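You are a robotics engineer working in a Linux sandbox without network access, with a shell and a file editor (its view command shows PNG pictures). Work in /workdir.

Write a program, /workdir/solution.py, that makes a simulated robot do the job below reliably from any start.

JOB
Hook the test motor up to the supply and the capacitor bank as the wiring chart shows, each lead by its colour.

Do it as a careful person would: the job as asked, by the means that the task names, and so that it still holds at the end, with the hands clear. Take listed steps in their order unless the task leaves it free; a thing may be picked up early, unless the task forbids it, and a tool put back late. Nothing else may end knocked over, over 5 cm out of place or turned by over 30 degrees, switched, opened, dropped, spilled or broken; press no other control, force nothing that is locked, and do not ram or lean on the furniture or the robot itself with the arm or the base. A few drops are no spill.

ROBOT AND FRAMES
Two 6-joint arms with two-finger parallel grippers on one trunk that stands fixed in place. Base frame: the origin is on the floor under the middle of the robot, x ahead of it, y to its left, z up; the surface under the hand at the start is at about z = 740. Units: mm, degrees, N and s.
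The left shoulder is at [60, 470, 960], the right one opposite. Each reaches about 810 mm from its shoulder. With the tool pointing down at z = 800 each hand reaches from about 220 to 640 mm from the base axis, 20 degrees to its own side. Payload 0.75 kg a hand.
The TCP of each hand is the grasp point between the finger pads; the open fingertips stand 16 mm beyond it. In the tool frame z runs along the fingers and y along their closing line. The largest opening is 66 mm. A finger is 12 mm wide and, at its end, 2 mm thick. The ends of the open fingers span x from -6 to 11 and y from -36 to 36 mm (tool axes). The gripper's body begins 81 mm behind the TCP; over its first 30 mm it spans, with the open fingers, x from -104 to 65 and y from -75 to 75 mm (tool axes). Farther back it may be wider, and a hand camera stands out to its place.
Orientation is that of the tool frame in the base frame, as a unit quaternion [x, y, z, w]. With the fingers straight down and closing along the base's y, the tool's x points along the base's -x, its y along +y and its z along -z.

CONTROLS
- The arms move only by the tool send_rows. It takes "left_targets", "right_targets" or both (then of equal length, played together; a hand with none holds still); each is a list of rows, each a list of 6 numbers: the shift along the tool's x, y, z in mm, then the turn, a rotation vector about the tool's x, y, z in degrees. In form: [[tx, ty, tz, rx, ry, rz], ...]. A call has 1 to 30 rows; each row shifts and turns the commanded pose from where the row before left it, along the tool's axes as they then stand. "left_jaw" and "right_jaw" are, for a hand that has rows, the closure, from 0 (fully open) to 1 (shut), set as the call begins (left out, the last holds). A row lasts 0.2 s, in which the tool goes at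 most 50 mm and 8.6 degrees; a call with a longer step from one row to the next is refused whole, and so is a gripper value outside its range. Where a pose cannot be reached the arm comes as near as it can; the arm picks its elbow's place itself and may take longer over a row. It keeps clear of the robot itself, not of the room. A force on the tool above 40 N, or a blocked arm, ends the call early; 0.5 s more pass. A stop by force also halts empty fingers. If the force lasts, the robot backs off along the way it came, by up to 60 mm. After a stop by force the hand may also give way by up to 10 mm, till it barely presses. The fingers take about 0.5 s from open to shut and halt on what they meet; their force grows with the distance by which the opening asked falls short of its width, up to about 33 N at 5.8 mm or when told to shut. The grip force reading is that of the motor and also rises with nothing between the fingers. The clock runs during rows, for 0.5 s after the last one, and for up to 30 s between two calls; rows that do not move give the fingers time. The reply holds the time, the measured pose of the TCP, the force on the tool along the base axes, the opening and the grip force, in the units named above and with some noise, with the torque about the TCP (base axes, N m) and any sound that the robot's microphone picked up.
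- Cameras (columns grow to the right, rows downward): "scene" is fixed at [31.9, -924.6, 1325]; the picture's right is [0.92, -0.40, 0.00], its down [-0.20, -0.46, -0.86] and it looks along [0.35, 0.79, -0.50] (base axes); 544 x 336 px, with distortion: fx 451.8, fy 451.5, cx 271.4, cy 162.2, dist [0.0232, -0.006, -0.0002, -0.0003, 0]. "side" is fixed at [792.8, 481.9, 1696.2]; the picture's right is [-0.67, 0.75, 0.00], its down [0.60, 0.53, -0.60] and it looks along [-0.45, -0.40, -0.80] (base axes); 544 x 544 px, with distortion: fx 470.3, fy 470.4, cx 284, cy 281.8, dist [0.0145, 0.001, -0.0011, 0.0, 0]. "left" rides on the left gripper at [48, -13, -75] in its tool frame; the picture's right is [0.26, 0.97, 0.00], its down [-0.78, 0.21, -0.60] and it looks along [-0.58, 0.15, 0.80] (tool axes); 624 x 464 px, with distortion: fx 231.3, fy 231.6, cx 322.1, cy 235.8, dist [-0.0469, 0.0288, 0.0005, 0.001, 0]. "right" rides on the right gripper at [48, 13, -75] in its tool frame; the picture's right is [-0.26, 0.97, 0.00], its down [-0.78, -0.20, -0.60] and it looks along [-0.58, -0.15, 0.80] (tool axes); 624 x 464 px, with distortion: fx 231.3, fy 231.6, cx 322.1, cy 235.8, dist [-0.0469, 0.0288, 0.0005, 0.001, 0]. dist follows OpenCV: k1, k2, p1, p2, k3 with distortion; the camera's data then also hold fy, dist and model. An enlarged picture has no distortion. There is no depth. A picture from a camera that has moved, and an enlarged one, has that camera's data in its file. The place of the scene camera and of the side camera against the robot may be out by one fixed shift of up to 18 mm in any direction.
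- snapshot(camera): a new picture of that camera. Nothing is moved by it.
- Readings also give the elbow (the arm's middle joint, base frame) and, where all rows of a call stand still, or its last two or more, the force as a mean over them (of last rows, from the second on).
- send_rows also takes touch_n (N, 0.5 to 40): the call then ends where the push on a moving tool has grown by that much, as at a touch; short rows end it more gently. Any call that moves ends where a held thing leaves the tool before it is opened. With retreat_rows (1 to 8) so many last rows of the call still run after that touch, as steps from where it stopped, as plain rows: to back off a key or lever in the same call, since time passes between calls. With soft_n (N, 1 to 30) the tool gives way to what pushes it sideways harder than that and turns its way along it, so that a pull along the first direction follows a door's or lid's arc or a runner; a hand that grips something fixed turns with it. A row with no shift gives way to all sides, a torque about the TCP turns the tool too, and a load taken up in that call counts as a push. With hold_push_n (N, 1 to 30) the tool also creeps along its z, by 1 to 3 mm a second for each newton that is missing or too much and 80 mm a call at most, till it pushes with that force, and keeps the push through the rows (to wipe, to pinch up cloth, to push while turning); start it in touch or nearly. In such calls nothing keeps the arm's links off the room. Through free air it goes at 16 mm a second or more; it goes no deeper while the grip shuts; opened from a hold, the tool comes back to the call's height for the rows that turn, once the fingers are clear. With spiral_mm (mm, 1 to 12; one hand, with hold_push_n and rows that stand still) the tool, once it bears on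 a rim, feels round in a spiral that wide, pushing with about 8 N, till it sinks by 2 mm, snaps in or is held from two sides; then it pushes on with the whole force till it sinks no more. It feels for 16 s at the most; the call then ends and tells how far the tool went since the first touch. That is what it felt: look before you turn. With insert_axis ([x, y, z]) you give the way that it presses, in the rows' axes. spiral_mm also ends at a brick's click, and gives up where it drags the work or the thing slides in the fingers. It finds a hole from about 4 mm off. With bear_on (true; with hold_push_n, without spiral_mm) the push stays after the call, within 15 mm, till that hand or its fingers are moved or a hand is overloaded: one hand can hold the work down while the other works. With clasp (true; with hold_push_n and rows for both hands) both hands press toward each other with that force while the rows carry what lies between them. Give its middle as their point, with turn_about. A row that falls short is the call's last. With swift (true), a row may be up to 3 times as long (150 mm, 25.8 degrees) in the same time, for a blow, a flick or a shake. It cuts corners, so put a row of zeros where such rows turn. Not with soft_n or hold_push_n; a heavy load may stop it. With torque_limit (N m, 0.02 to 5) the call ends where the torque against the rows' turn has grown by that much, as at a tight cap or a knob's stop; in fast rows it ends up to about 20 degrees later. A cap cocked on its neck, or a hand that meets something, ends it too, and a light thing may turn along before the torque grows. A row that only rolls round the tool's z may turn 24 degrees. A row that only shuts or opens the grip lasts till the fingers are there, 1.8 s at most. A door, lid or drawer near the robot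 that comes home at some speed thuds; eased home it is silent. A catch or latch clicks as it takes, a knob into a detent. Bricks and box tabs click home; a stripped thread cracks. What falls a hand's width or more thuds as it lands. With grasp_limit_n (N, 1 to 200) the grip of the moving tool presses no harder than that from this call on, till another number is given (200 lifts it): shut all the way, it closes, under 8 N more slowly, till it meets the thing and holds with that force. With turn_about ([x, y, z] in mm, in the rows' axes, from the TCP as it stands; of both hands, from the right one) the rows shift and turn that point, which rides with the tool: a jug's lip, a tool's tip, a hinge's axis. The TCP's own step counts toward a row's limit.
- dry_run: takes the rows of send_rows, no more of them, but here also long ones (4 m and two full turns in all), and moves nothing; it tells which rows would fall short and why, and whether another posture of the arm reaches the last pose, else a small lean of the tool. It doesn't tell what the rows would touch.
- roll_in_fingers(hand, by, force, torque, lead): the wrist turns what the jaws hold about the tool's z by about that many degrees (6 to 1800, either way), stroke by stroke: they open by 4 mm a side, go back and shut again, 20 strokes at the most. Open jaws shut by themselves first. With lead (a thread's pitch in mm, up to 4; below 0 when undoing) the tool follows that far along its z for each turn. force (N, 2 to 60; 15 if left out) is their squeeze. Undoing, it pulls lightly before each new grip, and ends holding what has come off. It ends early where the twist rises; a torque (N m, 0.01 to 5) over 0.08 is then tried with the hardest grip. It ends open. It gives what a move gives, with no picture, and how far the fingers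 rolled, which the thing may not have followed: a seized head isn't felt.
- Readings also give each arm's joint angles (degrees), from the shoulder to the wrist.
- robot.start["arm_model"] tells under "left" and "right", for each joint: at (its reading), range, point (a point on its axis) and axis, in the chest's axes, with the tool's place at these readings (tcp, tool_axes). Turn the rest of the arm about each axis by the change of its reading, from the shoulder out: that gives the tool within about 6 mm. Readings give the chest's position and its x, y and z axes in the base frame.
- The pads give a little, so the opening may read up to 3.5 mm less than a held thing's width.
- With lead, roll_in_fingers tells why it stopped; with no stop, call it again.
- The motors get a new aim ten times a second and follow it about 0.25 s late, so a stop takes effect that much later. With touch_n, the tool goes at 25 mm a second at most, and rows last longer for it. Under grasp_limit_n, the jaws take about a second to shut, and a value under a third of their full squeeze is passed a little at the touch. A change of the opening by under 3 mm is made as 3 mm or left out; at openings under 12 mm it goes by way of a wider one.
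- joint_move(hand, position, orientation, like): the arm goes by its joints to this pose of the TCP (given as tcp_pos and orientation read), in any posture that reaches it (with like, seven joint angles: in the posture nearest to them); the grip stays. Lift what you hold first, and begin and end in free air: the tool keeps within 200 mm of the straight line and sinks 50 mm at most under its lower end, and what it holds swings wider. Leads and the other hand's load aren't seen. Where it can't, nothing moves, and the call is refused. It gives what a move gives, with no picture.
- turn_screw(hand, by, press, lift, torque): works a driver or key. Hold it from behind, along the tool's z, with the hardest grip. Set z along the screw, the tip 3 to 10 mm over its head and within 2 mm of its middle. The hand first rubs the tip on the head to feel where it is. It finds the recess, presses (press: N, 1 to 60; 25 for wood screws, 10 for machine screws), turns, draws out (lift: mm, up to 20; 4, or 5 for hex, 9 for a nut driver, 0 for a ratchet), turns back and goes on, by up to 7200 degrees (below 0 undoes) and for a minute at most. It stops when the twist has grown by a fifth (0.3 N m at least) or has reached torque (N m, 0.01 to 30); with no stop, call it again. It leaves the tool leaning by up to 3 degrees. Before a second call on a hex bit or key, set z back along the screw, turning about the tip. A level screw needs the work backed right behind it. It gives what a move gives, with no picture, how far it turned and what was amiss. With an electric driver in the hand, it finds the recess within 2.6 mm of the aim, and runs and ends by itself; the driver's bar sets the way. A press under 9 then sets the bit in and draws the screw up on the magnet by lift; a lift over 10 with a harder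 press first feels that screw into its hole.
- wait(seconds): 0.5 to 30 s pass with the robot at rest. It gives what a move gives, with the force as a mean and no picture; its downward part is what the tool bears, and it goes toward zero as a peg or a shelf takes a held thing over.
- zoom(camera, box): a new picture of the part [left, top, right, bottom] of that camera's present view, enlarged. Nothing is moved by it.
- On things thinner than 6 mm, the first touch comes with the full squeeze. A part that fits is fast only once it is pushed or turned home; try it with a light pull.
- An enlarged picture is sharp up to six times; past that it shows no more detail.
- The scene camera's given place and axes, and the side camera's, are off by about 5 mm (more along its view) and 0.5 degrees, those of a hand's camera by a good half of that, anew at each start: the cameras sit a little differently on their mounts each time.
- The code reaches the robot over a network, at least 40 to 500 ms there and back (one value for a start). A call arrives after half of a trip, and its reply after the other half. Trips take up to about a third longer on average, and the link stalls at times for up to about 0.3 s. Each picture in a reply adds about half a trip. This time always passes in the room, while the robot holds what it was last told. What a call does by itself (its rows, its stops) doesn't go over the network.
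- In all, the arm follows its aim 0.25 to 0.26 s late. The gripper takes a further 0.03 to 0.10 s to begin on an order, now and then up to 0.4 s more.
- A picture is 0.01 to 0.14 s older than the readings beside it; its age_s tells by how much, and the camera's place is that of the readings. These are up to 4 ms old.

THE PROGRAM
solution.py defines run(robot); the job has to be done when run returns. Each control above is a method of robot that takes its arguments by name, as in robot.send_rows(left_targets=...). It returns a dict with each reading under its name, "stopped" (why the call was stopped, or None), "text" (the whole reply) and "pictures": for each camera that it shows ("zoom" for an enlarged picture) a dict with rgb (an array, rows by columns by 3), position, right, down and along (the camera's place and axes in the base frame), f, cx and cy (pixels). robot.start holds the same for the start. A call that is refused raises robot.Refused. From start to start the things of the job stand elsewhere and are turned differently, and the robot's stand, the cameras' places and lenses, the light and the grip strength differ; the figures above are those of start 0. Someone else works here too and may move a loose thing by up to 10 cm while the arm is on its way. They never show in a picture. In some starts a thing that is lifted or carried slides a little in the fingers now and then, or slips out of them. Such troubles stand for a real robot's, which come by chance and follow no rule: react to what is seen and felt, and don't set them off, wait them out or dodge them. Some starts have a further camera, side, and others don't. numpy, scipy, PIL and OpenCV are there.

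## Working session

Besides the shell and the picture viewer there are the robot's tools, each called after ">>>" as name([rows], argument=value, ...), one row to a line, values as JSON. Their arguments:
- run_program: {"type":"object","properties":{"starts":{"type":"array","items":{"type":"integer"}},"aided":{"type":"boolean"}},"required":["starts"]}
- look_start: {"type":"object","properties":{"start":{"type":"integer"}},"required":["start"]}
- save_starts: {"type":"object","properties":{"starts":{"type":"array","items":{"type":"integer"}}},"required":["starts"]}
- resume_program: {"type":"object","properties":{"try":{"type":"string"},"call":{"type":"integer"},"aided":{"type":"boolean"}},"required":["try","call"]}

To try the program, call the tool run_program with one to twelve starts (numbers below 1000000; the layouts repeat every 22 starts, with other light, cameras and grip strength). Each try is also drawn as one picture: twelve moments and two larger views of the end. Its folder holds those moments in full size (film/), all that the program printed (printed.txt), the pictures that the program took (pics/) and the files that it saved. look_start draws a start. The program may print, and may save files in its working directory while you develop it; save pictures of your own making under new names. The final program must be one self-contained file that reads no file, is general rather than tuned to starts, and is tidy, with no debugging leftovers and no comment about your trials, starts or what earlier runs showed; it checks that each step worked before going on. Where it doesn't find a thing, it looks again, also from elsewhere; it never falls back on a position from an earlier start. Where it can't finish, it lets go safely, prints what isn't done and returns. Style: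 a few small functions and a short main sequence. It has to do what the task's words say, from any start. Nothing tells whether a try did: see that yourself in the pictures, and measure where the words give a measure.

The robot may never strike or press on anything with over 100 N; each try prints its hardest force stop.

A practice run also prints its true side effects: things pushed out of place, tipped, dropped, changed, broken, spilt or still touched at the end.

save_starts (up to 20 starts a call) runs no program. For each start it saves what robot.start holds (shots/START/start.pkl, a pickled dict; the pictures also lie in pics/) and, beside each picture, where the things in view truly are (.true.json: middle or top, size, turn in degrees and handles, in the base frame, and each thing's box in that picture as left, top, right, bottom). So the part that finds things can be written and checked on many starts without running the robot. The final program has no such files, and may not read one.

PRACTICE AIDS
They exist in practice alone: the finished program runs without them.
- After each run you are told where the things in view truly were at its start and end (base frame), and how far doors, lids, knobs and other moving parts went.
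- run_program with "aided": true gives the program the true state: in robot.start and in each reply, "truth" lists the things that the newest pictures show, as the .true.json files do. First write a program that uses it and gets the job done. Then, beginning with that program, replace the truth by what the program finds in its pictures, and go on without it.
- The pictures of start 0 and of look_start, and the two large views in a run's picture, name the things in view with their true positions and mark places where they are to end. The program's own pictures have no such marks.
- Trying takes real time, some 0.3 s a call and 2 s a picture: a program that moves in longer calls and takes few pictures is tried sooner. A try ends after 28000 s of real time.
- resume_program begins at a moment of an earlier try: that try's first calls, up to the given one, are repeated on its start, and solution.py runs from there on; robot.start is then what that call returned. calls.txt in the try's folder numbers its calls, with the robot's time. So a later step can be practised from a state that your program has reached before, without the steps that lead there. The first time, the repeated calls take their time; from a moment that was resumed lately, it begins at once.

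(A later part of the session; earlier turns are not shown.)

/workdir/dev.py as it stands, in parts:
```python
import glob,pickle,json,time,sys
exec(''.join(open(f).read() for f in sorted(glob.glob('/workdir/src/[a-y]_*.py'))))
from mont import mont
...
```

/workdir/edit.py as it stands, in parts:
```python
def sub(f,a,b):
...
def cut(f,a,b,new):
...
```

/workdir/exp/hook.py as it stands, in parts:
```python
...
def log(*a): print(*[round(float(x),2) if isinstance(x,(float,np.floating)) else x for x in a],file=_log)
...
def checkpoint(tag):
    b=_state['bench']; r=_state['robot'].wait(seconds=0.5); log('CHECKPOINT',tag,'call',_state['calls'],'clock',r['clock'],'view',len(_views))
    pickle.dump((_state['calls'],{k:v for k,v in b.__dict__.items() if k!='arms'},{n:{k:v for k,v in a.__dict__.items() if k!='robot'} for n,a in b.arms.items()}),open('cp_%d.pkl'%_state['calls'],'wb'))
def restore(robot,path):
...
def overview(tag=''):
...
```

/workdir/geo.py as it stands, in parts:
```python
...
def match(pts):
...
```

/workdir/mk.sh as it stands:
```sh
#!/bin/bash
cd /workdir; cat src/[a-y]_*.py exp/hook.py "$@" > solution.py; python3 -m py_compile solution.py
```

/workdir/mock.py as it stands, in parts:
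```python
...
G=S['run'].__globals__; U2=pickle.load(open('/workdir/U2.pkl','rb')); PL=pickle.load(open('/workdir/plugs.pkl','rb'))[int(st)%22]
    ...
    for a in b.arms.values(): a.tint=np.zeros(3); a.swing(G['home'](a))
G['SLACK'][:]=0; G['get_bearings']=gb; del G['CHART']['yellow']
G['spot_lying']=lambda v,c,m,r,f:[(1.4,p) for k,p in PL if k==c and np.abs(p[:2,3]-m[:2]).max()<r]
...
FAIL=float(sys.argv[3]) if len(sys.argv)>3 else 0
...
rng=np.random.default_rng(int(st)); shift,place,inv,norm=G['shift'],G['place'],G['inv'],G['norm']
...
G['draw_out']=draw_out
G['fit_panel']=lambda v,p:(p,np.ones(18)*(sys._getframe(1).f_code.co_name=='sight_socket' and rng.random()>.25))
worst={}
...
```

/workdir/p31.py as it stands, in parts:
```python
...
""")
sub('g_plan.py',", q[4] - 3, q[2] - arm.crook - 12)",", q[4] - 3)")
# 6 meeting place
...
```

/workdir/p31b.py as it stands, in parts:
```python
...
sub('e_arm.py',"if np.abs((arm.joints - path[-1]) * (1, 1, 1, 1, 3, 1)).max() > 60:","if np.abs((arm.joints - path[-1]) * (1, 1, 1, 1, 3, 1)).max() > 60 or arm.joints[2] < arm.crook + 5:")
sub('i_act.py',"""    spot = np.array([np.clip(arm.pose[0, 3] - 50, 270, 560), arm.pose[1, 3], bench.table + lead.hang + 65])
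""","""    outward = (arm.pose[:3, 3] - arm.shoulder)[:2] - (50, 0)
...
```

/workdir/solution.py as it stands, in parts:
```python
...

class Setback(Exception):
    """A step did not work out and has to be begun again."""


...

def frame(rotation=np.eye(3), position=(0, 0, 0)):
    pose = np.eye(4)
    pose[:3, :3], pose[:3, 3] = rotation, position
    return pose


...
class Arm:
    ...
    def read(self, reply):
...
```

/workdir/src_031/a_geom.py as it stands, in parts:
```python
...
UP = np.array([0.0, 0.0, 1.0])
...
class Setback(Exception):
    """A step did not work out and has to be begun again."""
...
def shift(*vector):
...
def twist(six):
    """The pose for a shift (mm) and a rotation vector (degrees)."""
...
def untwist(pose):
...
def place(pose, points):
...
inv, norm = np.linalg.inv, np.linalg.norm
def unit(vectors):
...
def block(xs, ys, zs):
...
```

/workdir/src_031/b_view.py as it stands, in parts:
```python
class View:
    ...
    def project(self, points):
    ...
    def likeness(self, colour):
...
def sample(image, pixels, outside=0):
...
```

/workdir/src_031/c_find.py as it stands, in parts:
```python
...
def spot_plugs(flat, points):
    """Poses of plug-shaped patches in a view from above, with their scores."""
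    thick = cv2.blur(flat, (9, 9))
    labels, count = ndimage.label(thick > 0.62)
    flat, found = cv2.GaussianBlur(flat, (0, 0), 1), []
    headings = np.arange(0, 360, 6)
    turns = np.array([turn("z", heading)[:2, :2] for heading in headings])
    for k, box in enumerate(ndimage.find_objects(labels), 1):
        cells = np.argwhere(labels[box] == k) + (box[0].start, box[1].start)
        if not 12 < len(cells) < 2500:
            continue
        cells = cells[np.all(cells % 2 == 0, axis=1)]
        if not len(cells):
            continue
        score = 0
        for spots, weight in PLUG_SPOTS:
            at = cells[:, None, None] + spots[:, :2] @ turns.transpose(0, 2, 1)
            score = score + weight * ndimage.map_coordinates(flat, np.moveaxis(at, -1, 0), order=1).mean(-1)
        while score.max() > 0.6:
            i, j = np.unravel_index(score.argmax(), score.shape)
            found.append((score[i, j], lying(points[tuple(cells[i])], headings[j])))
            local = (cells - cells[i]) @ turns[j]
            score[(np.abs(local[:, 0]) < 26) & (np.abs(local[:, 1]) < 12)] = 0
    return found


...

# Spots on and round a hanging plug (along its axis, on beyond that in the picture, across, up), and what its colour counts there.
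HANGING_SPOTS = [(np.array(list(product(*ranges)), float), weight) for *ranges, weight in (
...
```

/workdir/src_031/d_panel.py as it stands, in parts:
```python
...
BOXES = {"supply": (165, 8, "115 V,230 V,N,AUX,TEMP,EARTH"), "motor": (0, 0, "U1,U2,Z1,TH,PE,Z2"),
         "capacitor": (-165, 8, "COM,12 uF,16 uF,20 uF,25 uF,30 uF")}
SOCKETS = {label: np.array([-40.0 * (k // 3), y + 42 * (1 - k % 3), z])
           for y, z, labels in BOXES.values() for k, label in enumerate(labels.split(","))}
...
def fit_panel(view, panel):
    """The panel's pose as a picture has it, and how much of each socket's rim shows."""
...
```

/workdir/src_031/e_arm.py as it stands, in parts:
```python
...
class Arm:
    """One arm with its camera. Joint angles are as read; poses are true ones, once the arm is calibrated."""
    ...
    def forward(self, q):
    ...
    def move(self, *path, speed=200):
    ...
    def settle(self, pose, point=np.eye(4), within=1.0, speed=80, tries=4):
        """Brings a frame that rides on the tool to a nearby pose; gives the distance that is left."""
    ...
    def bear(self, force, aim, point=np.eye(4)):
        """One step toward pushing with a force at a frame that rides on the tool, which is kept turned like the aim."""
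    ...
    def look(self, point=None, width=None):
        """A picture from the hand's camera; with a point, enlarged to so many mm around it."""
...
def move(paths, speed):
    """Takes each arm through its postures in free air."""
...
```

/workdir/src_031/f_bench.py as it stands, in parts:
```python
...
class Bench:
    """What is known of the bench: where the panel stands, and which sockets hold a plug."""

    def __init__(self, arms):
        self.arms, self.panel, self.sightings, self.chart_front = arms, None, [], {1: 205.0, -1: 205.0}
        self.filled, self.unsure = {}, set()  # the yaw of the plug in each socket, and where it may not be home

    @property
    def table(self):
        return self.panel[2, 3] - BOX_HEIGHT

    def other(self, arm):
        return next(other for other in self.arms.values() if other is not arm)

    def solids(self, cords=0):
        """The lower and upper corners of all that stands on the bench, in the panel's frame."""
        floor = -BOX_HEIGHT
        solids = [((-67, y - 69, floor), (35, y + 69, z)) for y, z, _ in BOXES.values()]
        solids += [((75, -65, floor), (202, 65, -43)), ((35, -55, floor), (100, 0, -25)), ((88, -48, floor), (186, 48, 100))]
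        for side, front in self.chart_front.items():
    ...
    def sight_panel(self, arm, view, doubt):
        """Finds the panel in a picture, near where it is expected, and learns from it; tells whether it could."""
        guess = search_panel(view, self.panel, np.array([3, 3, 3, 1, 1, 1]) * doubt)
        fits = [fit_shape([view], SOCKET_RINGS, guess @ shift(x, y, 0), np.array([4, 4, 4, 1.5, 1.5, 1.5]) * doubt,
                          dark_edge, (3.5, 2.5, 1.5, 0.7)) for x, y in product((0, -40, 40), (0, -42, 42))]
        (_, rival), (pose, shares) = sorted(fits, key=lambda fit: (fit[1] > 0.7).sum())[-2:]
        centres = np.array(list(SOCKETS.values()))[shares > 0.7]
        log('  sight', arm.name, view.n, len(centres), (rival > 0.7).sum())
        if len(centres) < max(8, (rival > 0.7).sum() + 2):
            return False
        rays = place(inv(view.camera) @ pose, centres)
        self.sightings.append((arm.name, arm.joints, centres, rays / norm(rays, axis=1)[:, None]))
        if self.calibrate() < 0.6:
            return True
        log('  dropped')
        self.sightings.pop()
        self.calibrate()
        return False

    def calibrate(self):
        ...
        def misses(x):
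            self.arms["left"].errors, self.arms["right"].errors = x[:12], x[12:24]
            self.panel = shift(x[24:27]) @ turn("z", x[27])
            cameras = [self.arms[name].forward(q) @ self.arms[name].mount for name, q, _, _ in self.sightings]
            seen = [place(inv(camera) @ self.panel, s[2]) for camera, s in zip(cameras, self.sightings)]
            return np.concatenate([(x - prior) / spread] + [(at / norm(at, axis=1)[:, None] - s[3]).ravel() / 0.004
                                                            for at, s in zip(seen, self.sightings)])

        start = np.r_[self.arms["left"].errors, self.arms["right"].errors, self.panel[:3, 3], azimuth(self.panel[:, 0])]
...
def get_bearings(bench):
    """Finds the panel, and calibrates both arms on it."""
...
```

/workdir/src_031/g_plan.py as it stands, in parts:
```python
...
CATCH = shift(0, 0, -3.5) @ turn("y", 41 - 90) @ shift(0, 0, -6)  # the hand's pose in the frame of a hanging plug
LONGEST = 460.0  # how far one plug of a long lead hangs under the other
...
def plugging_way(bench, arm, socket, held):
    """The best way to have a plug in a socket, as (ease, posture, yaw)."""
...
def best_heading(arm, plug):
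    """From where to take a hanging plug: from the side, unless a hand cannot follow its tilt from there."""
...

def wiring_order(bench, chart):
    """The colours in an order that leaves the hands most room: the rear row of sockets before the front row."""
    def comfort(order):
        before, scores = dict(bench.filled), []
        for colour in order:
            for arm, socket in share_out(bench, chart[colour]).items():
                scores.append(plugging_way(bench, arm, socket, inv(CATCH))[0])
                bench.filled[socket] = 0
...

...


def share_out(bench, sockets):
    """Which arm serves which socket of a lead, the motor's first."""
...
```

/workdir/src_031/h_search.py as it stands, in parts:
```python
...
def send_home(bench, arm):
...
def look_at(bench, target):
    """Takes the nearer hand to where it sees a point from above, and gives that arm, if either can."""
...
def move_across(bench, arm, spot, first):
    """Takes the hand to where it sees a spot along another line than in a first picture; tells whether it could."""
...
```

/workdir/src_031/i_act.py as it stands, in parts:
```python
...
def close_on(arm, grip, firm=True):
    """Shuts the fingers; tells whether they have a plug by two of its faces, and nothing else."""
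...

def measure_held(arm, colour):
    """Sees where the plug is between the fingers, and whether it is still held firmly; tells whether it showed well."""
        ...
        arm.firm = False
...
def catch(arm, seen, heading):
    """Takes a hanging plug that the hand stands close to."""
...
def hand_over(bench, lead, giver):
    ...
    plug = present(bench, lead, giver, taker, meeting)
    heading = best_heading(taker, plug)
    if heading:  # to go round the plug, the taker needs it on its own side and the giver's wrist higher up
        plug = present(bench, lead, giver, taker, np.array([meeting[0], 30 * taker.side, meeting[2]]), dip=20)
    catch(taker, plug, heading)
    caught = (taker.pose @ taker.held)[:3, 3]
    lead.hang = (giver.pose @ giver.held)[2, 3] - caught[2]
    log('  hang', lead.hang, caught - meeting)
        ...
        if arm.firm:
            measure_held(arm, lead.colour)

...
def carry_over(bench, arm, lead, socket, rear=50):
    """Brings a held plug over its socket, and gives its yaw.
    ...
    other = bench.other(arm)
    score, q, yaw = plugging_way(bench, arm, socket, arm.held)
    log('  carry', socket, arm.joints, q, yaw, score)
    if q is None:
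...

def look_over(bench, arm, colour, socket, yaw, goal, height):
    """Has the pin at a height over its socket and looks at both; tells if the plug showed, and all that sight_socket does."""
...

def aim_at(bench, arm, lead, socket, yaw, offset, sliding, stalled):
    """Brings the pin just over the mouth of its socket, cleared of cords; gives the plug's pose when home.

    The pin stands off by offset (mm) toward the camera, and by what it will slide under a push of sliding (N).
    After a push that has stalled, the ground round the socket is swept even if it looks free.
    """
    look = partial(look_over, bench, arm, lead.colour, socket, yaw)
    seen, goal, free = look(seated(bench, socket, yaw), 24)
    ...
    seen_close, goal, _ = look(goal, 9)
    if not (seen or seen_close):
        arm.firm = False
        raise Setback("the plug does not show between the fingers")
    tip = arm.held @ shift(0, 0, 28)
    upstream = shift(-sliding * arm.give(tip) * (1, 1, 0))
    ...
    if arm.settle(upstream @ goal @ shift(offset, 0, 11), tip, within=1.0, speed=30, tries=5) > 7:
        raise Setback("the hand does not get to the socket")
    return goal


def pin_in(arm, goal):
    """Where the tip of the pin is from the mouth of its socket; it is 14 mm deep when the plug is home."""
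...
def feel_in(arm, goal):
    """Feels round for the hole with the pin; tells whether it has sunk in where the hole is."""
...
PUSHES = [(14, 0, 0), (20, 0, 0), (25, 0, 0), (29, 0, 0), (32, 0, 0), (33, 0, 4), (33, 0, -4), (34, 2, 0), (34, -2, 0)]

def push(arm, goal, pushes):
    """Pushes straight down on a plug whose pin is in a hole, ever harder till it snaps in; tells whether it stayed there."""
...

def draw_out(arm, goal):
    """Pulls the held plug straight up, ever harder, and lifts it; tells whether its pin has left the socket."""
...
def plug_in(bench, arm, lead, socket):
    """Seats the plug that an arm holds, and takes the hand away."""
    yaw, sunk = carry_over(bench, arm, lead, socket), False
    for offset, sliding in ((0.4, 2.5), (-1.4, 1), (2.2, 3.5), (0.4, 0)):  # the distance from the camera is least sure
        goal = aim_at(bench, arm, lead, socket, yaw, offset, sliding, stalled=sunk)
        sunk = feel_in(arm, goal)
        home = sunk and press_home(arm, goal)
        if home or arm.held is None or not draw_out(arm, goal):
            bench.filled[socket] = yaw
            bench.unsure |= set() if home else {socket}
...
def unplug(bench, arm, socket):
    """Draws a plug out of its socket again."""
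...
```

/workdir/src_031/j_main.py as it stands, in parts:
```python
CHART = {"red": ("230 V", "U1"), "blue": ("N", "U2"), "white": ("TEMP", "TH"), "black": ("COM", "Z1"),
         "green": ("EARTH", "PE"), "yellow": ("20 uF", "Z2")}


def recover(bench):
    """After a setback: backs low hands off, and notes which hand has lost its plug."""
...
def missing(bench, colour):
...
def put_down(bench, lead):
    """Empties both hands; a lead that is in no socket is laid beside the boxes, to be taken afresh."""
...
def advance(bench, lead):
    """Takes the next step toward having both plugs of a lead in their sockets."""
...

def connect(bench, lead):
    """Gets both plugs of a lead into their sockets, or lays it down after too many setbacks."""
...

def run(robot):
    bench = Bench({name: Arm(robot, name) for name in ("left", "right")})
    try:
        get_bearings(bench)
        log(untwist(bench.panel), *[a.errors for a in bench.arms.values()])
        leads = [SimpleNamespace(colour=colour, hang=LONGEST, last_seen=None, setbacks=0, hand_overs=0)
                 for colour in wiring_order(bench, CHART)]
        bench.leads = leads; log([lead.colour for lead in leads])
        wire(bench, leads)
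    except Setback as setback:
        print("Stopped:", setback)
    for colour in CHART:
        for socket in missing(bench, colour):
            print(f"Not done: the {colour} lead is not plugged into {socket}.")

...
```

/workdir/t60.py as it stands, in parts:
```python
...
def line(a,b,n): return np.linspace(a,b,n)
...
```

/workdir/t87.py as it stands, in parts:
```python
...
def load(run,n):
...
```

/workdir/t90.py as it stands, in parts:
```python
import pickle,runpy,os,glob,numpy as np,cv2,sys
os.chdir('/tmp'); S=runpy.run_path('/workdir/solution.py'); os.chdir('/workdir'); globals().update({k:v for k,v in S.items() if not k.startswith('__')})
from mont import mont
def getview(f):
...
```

```bash
cd /workdir && cat > p32.py <<'EOF'
from edit import *
# insertion: aim and sounds from before the spiral
cut('i_act.py','def push(','def draw_out','''def push(arm, goal, aim, pushes):
    """Pushes a plug down its hole, turned like the aim and ever harder till it snaps in; tells whether it kept its line."""
    point, start = arm.held @ shift(0, 0, 22), pin_in(arm, goal)
    for force, *rocking in pushes:
        if force > 20 and "snap" in arm.heard:
            break
        arm.bear(-force * UP, aim @ twist((0, 0, 0, *rocking, 0)), point)
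        log('  press', force, pin_in(arm, goal), arm.force, arm.heard)
        if norm((pin_in(arm, goal) - start)[:2]) > 4:
            with suppress(Setback):
                arm.move(arm.joints, arm.joints, speed=30)
            return False
    for force in (8, 2, 0):
        if arm.force[2] > force:
            arm.bear(-force * UP, aim, point)
    log('  unload', pin_in(arm, goal), arm.force, arm.heard)
    return True


def take_afresh(arm, goal):
    """Takes a new hold of a plug that stands part way in its socket; tells whether it could."""
    grip, before = inv(arm.meant), arm.joints
    log('  afresh')
    with suppress(Setback):
        arm.grip(24)
        if arm.settle(goal @ shift(0, 0, -5) @ grip, within=1.2, speed=40, tries=3) > 3:
            arm.settle(arm.forward(before), speed=40)
        return close_on(arm, grip)
    return False


def press_home(arm, goal):
    """Feels the pin into its socket and pushes, if need be with a new hold; tells whether it sank, and whether it snapped in."""
    arm.heard, aim = "", arm.pose @ arm.held
    sunk = feel_in(arm, goal)
    if sunk and push(arm, goal, aim, PUSHES[:4]) and "snap" not in arm.heard and take_afresh(arm, goal):
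        push(arm, goal, arm.pose @ arm.held, PUSHES)
    return sunk, arm.heard.rfind("snap") > arm.heard.rfind("pop")


''')
cut('i_act.py','    yaw, sunk = carry_over(bench, arm, lead, socket), False\n','        if home or arm.held is None','''    yaw, sunk = carry_over(bench, arm, lead, socket), False
    for attempt, (offset, sliding) in enumerate(AIMS):
        goal, seen = aim_at(bench, arm, lead, socket, yaw, offset, sliding, stalled=sunk)
        if attempt and not seen:
            break
        sunk, home = press_home(arm, goal)
''')
sub('i_act.py','''def aim_at(bench, arm, lead, socket, yaw, offset, sliding, stalled):
    """Brings the pin just over the mouth of its socket, cleared of cords; gives the plug's pose when home.

    The pin stands off by offset (mm) toward the camera, and by what it will slide under a push of sliding (N).
    After a push that has stalled, the ground round the socket is swept even if it looks free.
    """''','''# For each attempt, how far the pin stands off toward the camera (mm), and the push (N) whose sliding is allowed for.
AIMS = [(0.4, 2.5), (-1.4, 1), (2.2, 3.5), (0.4, 0)]


def aim_at(bench, arm, lead, socket, yaw, offset, sliding, stalled):
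    """Brings the pin just over its socket, cleared of cords; gives the plug's pose when home, and whether the plug showed.

    After a push that has stalled, the ground round the socket is swept even if it looks free.
    """''')
sub('i_act.py','''    if not (seen or seen_close):
        arm.firm = False
        raise Setback("the plug does not show between the fingers")
''','')
sub('i_act.py','''        raise Setback("the hand does not get to the socket")
    return goal
''','''        raise Setback("the hand does not get to the socket")
    return goal, seen or seen_close
''')
# catch: the other heading after a miss
sub('i_act.py','''    heading = best_heading(taker, plug)
''','''    heading = best_heading(taker, plug) if lead.missed_from is None else 90 - lead.missed_from
    lead.missed_from = heading
''')
sub('i_act.py','''    catch(taker, plug, heading)
''','''    catch(taker, plug, heading)
    lead.missed_from = None
''')
sub('j_main.py',"setbacks=0, hand_overs=0)","missed_from=None, setbacks=0, hand_overs=0)")
# order
sub('f_bench.py',"self.sightings.append((arm.name, arm.joints, centres, rays / norm(rays, axis=1)[:, None]))",
 "self.sightings.append(SimpleNamespace(arm=arm, joints=arm.joints, view=view, centres=centres, rays=unit(rays)))")
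sub('f_bench.py',"""            cameras = [self.arms[name].forward(q) @ self.arms[name].mount for name, q, _, _ in self.sightings]
            seen = [place(inv(camera) @ self.panel, s[2]) for camera, s in zip(cameras, self.sightings)]
            return np.concatenate([(x - prior) / spread] + [(at / norm(at, axis=1)[:, None] - s[3]).ravel() / 0.004
                                                            for at, s in zip(seen, self.sightings)])
""","""            for sighting in self.sightings:
                sighting.view.camera = sighting.arm.forward(sighting.joints) @ sighting.arm.mount
            slants = [unit(place(inv(s.view.camera) @ self.panel, s.centres)) - s.rays for s in self.sightings]
            return np.concatenate([(x - prior) / spread] + [slant.ravel() / 0.004 for slant in slants])
""")
cut('g_plan.py','def wiring_order','def share_out','''def lies_across(bench, colour):
    """Whether a lead reaches over the box that it does not belong to, into the gap beside the motor's sockets."""
    side = -np.sign(SOCKETS[CHART[colour][0]][1])
    gap = place(bench.panel, block(range(-66, 21, 2), side * np.arange(78, 93, 2), (10,)))[None]
    views = [sighting.view for sighting in bench.sightings if sighting.arm.side == side]
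    votes = sum(sample(view.likeness(colour), view.project(gap)) > 0.5 for view in views)
    voters = sum(sample(view.hidden, view.project(gap), 1) < 0.1 for view in views)
    return np.sum((votes > 1) & (2 * votes >= voters)) > 4


def in_front(colour):
    """The colour whose socket on the motor is straight in front of this one's, if there is one."""
    spot = SOCKETS[CHART[colour][1]] - (40, 0, 0)
    return next((other for other in CHART if np.allclose(SOCKETS[CHART[other][1]], spot)), None)


def wiring_order(bench):
    """The colours in an order that leaves the hands most room: the rear row of sockets before the front row.

    A lead that lies across a box goes as early as it can, since lifting it later could pull a plug out.
    """
    def comfort(order):
        scores = []
        for colour in order:
            for arm, socket in share_out(bench, CHART[colour]).items():
                scores.append(plugging_way(bench, arm, socket, inv(CATCH))[0])
                bench.filled[socket] = 0
        bench.filled.clear()
        return -sum(score ** 2 for score in scores)

    rear, order = [colour for colour in CHART if in_front(colour)], []
    early = [colour for colour in rear if lies_across(bench, in_front(colour))]
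    for group in (early, map(in_front, early), rear, CHART):
        order += max(permutations(colour for colour in group if colour not in order), key=comfort)
    return order


''')
sub('j_main.py',"wiring_order(bench, CHART)","wiring_order(bench)")
# inspection, repair, patience
cut('j_main.py','def connect','def run','''def take_off(bench, lead):
    """Draws both plugs of a lead out again and lays it aside."""
    for arm, socket in share_out(bench, CHART[lead.colour]).items():
        if socket in bench.filled:
            with suppress(Setback):
                send_home(bench, bench.other(arm))
                unplug(bench, arm, socket)
            put_down(bench, lead)


def connect(bench, lead):
    """Gets both plugs of a lead into their sockets, or lays it down after too many setbacks."""
    limit = lead.setbacks + 10
    for _ in range(40):
        if not missing(bench, lead.colour) or lead.setbacks >= limit or bench.clock > PATIENCE:
            break
        checkpoint(lead.colour)
        try:
            advance(bench, lead)
        except Setback as setback:
            print(f"Setback with the {lead.colour} lead: {setback}.")
            log(' setback', setback)
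            overview('setback')
            lead.setbacks += 1
            recover(bench)
            if isinstance(setback, Stop):  # the cord may be caught on something
                put_down(bench, lead)
    overview(lead.colour)
    put_down(bench, lead)


def inspect(bench):
    """Looks at each box along two lines, and takes note of any of its sockets that shows empty along both."""
    for y, z, labels in BOXES.values():
        middle = place(bench.panel, (-20, y, z))
        arm = look_at(bench, middle)
        views = [] if arm is None else [arm.look(middle, 180)]
        if views and move_across(bench, arm, middle, views[0]):
            views.append(arm.look(middle, 180))
            shares = dict(zip(SOCKETS, np.min([fit_panel(view, bench.panel)[1] for view in views], axis=0)))
            log('  inspect', views[0].n, shares)
            for socket in labels.split(","):
                if shares[socket] > 0.85 and socket in bench.filled:
                    print(f"The plug in {socket} has come out again.")
                    del bench.filled[socket]
                    bench.unsure.discard(socket)


def wire(bench):
    """Connects each lead and inspects the work, and goes round again while anything is amiss."""
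    leads = {colour: SimpleNamespace(colour=colour, hang=LONGEST, last_seen=None, missed_from=None, setbacks=0, hand_overs=0)
             for colour in wiring_order(bench)}
    bench.leads = list(leads.values()); log(list(leads))
    for _ in range(3):
        for colour in list(leads)[:3] + list(leads):  # the rear row gets a second go before the front row is filled
            if missing(bench, colour) and bench.clock < PATIENCE:
                if in_front(colour):
                    take_off(bench, leads[in_front(colour)])
                connect(bench, leads[colour])
        with suppress(Setback):
            inspect(bench)
        if not any(missing(bench, colour) for colour in leads):
            break


''')
cut('j_main.py','def run',None,'''def run(robot):
    bench = Bench({name: Arm(robot, name) for name in ("left", "right")})
    try:
        get_bearings(bench)
        log(untwist(bench.panel), *[a.errors for a in bench.arms.values()])
        wire(bench)
        for arm in bench.arms.values():
            send_home(bench, arm)
    except Setback as setback:
        print(f"Stopped: {setback}.")
    for colour in CHART:
        for socket in missing(bench, colour):
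            print(f"Not done: the {colour} lead is not plugged into {socket}.")
''')
sub('j_main.py','''"green": ("EARTH", "PE"), "yellow": ("20 uF", "Z2")}
''','''"green": ("EARTH", "PE"), "yellow": ("20 uF", "Z2")}
PATIENCE = 4000.0  # the time (s) after which no new attempt is begun
''')
sub('f_bench.py','''    def other(self, arm):''','''    @property
    def clock(self):
        return max(arm.reply["clock"] for arm in self.arms.values())

    def other(self, arm):''')
EOF
python3 p32.py && ./mk.sh && grep -n "^def \|^class \|^[A-Z_]* = " src/j_main.py && cat > t93.py <<'EOF'
from t90 import *
for r in sorted(glob.glob('runs/02[489]_*')+glob.glob('runs/03[01]_*'),key=lambda r:int(r.split('start')[1])%22):
    if not os.path.exists(r+'/views/017.pkl'): continue
    cp=min(glob.glob(r+'/cp_*'),key=lambda f:int(f.split('_')[-1][:-4])); n,B,A=pickle.load(open(cp,'rb')); arms={}
    for k,d in A.items(): a=arms[k]=Arm.__new__(Arm); a.__dict__.update(d)
    b=Bench(arms); b.panel=B['panel']; used=[s[1] for s in B['sightings']]
    for i in range(2,19):
        v,d=getview(r+'/views/%03d.pkl'%i)
        if d['caller']=='calibrate_arm' and any(np.allclose(d['q'],q) for q in used):
            a=arms[d['arm']]; v.camera=a.forward(d['q'])@a.mount; b.sightings.append(SimpleNamespace(arm=a,view=v))
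    f=[c for c in('white','green','yellow') if lies_across(b,c)]
    k=int(r.split('start')[1])%22
    print(k,len(b.sightings),*f,*([wiring_order(b),[l.colour for l in B['leads']]] if f or r.endswith(('176','189')) else []),end=' | ')
EOF
python3 t93.py; grep -h "^CHECKPOINT" runs/030_*/log.txt runs/029_*/log.txt | awk '{print $6}' | sort -n | tail -1
```

```text
3:CHART = {"red": ("230 V", "U1"), "blue": ("N", "U2"), "white": ("TEMP", "TH"), "black": ("COM", "Z1"),
5:PATIENCE = 4000.0  # the time (s) after which no new attempt is begun
8:def recover(bench):
20:def missing(bench, colour):
24:def put_down(bench, lead):
37:def advance(bench, lead):
63:def take_off(bench, lead):
73:def connect(bench, lead):
94:def inspect(bench):
111:def wire(bench):
128:def run(robot):
0 16 | 0 16 ['black', 'blue', 'red', 'white', 'yellow', 'green'] ['black', 'blue', 'red', 'white', 'yellow', 'green'] | 1 16 | 1 16 | 2 16 | 3 14 | 3 14 | 4 14 | 4 14 | 5 14 white ['red', 'white', 'black', 'blue', 'yellow', 'green'] ['black', 'blue', 'red', 'yellow', 'green', 'white'] | 5 14 white ['red', 'white', 'black', 'blue', 'yellow', 'green'] ['black', 'blue', 'red', 'yellow', 'green', 'white'] | 6 14 | 7 16 | 7 16 | 7 16 | 8 14 | 8 14 | 9 16 | 9 16 | 9 16 | 10 16 | 11 16 | 12 14 | 13 13 ['red', 'blue', 'black', 'white', 'green', 'yellow'] ['red', 'blue', 'black', 'white', 'green', 'yellow'] | 13 13 | 14 14 | 15 16 | 15 15 | 16 16 | 16 16 | 17 14 | 18 16 | 19 14 | 19 14 | 20 16 | 21 16 | 2371.1
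```

```bash
cd /workdir && sed -i "s/if k!='arms'}/if k not in('arms','sightings')}/" exp/hook.py && cat > build.py <<'EOF'
"""builds the tidy final file: python3 build.py [out]"""
import glob,re,sys
HEAD='''"""Hooks the test motor up to the supply and the capacitor bank, lead by lead, as the wiring chart shows.

Both arms are first calibrated on the sockets. One hand then lifts a lead by a plug, the other takes the plug that
hangs under it, and each feels its pin into its socket and pushes till it snaps in. Lengths are in mm, angles in degrees.
"""
'''
TITLES=dict(a='Poses and shapes',b='Pictures',c='Finding plugs',d='Finding the sockets',e='Arms',f='The bench',g='Grips and postures',h='Looking for a lead',i='Handling a lead',j='The job')
parts=[]
for f in sorted(glob.glob('/workdir/src/[a-y]_*.py')):
    L=[l for l in open(f).read().split('\n') if not re.match(r'\s*(log|side_view|overview|checkpoint)\(|\s*bench\.leads =',l)]
    s='\n'.join(L).strip('\n'); k=f.split('/')[-1][0]; title='# '+('-'*8+' '+TITLES[k]+' ').ljust(118,'-')
    if k=='a':
        i=s.index('\n\nclass Setback'); j=s.index('\n\ndef frame'); s=s[:j]+'\n\n'+title+s[j:]
    else: s=title+'\n\n'+s
    parts.append(s)
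open(sys.argv[1] if len(sys.argv)>1 else '/workdir/solution.py','w').write(HEAD+'\n\n\n'.join(parts)+'\n')
EOF
python3 build.py /tmp/final.py && python3 -m py_compile /tmp/final.py && wc /tmp/final.py && (python3 -m pyflakes /tmp/final.py 2>&1 | head; grep -n "\blog(\|side_view\|overview\|checkpoint\|\.n\b" /tmp/final.py; awk 'length>135{print FNR": "length}' /tmp/final.py | tr '\n' ' '; python3 - <<'EOF'
import ast,re
src=open('/tmp/final.py').read(); t=ast.parse(src)
for n in ast.walk(t):
    if isinstance(n,(ast.FunctionDef,ast.ClassDef)) and len(re.findall(r'\b'+n.name+r'\b',src))<2: print('unused',n.name)
    if isinstance(n,ast.FunctionDef):
        st={x.id for x in ast.walk(n) if isinstance(x,ast.Name) and isinstance(x.ctx,ast.Store)}|{a.arg for a in n.args.args}; ld={x.id for x in ast.walk(n) if isinstance(x,ast.Name) and isinstance(x.ctx,ast.Load)}
        if st-ld-{'_','self'}: print(n.name,st-ld-{'_','self'})
for n in t.body:
    if isinstance(n,ast.Assign):
        for x in ast.walk(n.targets[0]):
            if isinstance(x,ast.Name) and len(re.findall(r'\b'+x.id+r'\b',src))<2: print('unused',x.id)
EOF
); grep -n "#" /tmp/final.py | grep -v "# ----" | sed 's/^\([0-9]*\):.*# /\1 /' | cut -c1-130
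```

```text
 1722 11266 85669 /tmp/final.py
python3.13: No module named pyflakes
127:        logs = np.log(cv2.GaussianBlur(picture["rgb"].astype(np.float32), (0, 0), 0.8) + 6)
dark_edge {'pieces'}
spot_plugs {'count'}
measure_held {'colour'}
carry_over {'score'}
103 A plug's frame lies in the middle of its body, with z along the pin.
289 the supply's sides are a darker blue
293 its faces shine
347 of a white plug only the upper face shows well
369 Spots on and round a hanging plug (along its axis, on beyond that in the picture, across, up), and what its colour counts ther
409 The edges of a plug as they show from its x side: those that run along it, and those that run across.
447 The panel's frame lies in the motor's middle rear socket, with the base frame's axes.
497 How far each joint comes to rest from its command (degrees), and its stiffness (N m per radian).
515 never straight, nor folded against the upper arm
517 a plug's pose in the tool frame, as last seen and as the grip was meant
518 whether the grip is one for plugging in
743 the yaw of the plug in each socket, and where it may not be home
897 Lean of the hand toward the cord, turn about the vertical and lean to the side.
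899 the hand's pose in the frame of a hanging plug
900 how far one plug of a long lead hangs under the other
938 a push aims that much lower
1173 other leads had better go first
1243 a finger has come down on something beside the plug
1291 Where the hand stands (back, away from the robot, up), how much it looks at, and how far the plug may then be off.
1358 to go round the plug, the taker needs it on its own side and the giver's wrist higher up
1439 For each attempt, how far the pin stands off toward the camera (mm), and the push (N) whose sliding is allowed for.
1483 The force (N) of each push, and how the hand is rocked about the pin for it (degrees about x and y).
1595 the time (s) after which no new attempt is begun
1674 the cord may be caught on something
1700 the rear row gets a second go before the front row is filled
```

```bash
cd /workdir && ./mk.sh && python3 - <<'EOF'
s=open('mock.py').read()
s=s.replace("G['fit_panel']=lambda v,p:(p,np.ones(18)*(sys._getframe(1).f_code.co_name=='sight_socket' and rng.random()>.25))",
"""POP=[int(x) for x in sys.argv[5].split(',')]*2 if len(sys.argv)>5 else []; NI=[0]
def fp(v,p):
    if sys._getframe(1).f_code.co_name=='sight_socket': return p,np.ones(18)*(rng.random()>.25)
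    NI[0]+=1; return p,np.isin(np.arange(18),POP)*(NI[0]<=6)*1.0
G['fit_panel']=fp
if int(st)%22==5: G['lies_across']=lambda b,c:c=='white'
_co=G['close_on']
G['close_on']=lambda a,g,firm=True:(_co(a,g,firm) if rng.random()>FAIL/2 else (a.grip(0),False)[1])""")
s=s.replace("del G['CHART']['yellow']","_cn=G['connect']; G['connect']=lambda b,l:b.filled.update({k:0 for k in G['CHART']['yellow']}) if l.colour=='yellow' else _cn(b,l)")
open('mock.py','w').write(s)
EOF
(printf '%s\n' "5 459 0 0" "21 459 0 0 6" "1 459 0.3 10 12" "13 459 0.3 10 4" "0 459 0.3 0 2" "8 380 0.2 10" | xargs -P2 -I{} sh -c 'python3 mock.py {} 2>&1 | sed "s/[a-z]* twist [-0-9]*; //g" | sort | uniq -c | cut -c1-300 | tail -8')
```

```text
      1 mock done 5 399 room withdraw/plug_in -0; slack change_places/hand_over 29; slack roll_over/hand_over 25
      1 The plug in U1 has come out again.
      1 mock done 21 473 room unplug -5; room unplug/advance -3; slack roll_over/hand_over 18
      1 Setback with the red lead: the fingers did not close on the hanging plug.
      1 Setback with the red lead: the plug does not go in.
      1 The plug in COM has come out again.
      1 mock done 1 783 room unplug -3; room unplug/advance -4; room withdraw/plug_in -1; slack change_places/hand_over 27; slack hand_over/advance -5; slack roll_over/hand_over 17
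      1 Setback with the white lead: the plug does not go in.
      1 The plug in TEMP has come out again.
      1 mock done 13 679 room pick/advance -7; room unplug/advance -4; room withdraw/plug_in -1; slack roll_over/hand_over 25
      1 mock done 8 553 hands carry_over/plug_in 38; hands catch/hand_over 33; hands change_places/hand_over 13; hands hand_over/advance 7; hands plug_in/advance 32; hands present/hand_over 20; hands withdraw/plug_in 44; room pick/advance -1; room withdraw/plug_in -0; slack change_places/hand_over 2
      1 Setback with the green lead: the fingers did not close on the hanging plug.
      1 The plug in N has come out again.
      1 mock done 0 715 hands hand_over/advance 41; room pick/advance -1; room unplug -3; room unplug/advance -3; room withdraw/plug_in -1; slack hand_over/advance 5; slack roll_over/hand_over 18
```

```bash
cd /workdir && grep -h "^  hang " runs/0{28,29,30,31}_*/log.txt | awk '{printf "%d\n", $2/10}' | sort -n | uniq -c | tr '\n' ' '; grep -l "^  hang 3[0-9][0-9]" runs/0{28,29,30,31}_*/log.txt | tr '\n' ' '; echo; python3 - <<'EOF'
from edit import *
sub('i_act.py','def measure_held(arm, colour):','def measure_held(arm):')
s=open('/workdir/src/i_act.py').read()
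s=s.replace('measure_held(arm, colour)','measure_held(arm)').replace('measure_held(arm, lead.colour)','measure_held(arm)')
s=s.replace('def look_over(bench, arm, colour, socket,','def look_over(bench, arm, socket,').replace('partial(look_over, bench, arm, lead.colour, socket, yaw)','partial(look_over, bench, arm, socket, yaw)')
s=s.replace("    score, q, yaw = plugging_way(bench, arm, socket, arm.held)\n    log('  carry', socket, arm.joints, q, yaw, score)","    _, q, yaw = plugging_way(bench, arm, socket, arm.held)\n    log('  carry', socket, arm.joints, q, yaw, _)")
open('/workdir/src/i_act.py','w').write(s)
sub('c_find.py','labels, count = ndimage.label(thick > 0.62)','labels, _ = ndimage.label(thick > 0.62)')
sub('c_find.py',"# Spots on and round a hanging plug (along its axis, on beyond that in the picture, across, up), and what its colour counts there.","# Spots on and round a hanging plug (along its axis, onward in the picture, across, up), and what its colour counts there.")
EOF
./mk.sh; (printf '%s\n' "3 400 0.3 12" "9 400 0.3 12" "2 400 0.3 12" "4 400 0.3 12" | xargs -P2 -I{} sh -c 'python3 mock.py {} 2>&1 | sed "s/[a-z]* twist [-0-9]*; //g; s/room [a-z_/]* [-0-9]*;//g" | tail -1 | cut -c1-400')
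```

```text
      1 32       2 36       1 38       1 39       2 40       5 41      16 42      21 43      47 44     182 45       9 46 runs/028_start117/log.txt runs/029_start139/log.txt 
mock done 9 472 hands carry_over/plug_in 48; hands change_places/hand_over 17; hands hand_over/advance 14; hands plug_in/advance 46; hands present/hand_over 34;   slack change_places/hand_over 29; slack hand_over/advance -7; slack roll_over/hand_over 24
mock done 3 657 hands carry_over/plug_in 46; hands catch/hand_over 38; hands change_places/hand_over 15; hands hand_over/advance 9; hands plug_in/advance 47; hands present/hand_over 27; hands withdraw/plug_in 44;   slack hand_over/advance -0; slack roll_over/hand_over 16
mock done 2 455 hands carry_over/plug_in 49; hands catch/hand_over 20; hands hand_over/advance 10; hands plug_in/advance 44; hands present/hand_over 32; hands withdraw/plug_in 48;   slack hand_over/advance -6; slack roll_over/hand_over 24
mock done 4 397 hands catch/hand_over 48; hands change_places/hand_over 15; hands hand_over/advance 16; hands present/hand_over 34;  slack change_places/hand_over 30; slack hand_over/advance -4; slack roll_over/hand_over 22
```

```bash
cd /workdir && python3 build.py /tmp/final.py && cat /tmp/final.py exp/hook.py > solution.py && python3 mock.py 7 459 0.3 10 6 2>&1 | tail -4 | cut -c1-200 && python3 build.py && python3 -m py_compile solution.py && cp -r src src_032 && cp solution.py final_032.py && grep -c "" solution.py && grep -n "pickle\|open(\|truth" solution.py
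```

```text
The plug in U1 has come out again.
mock done 7 567 
1722
```

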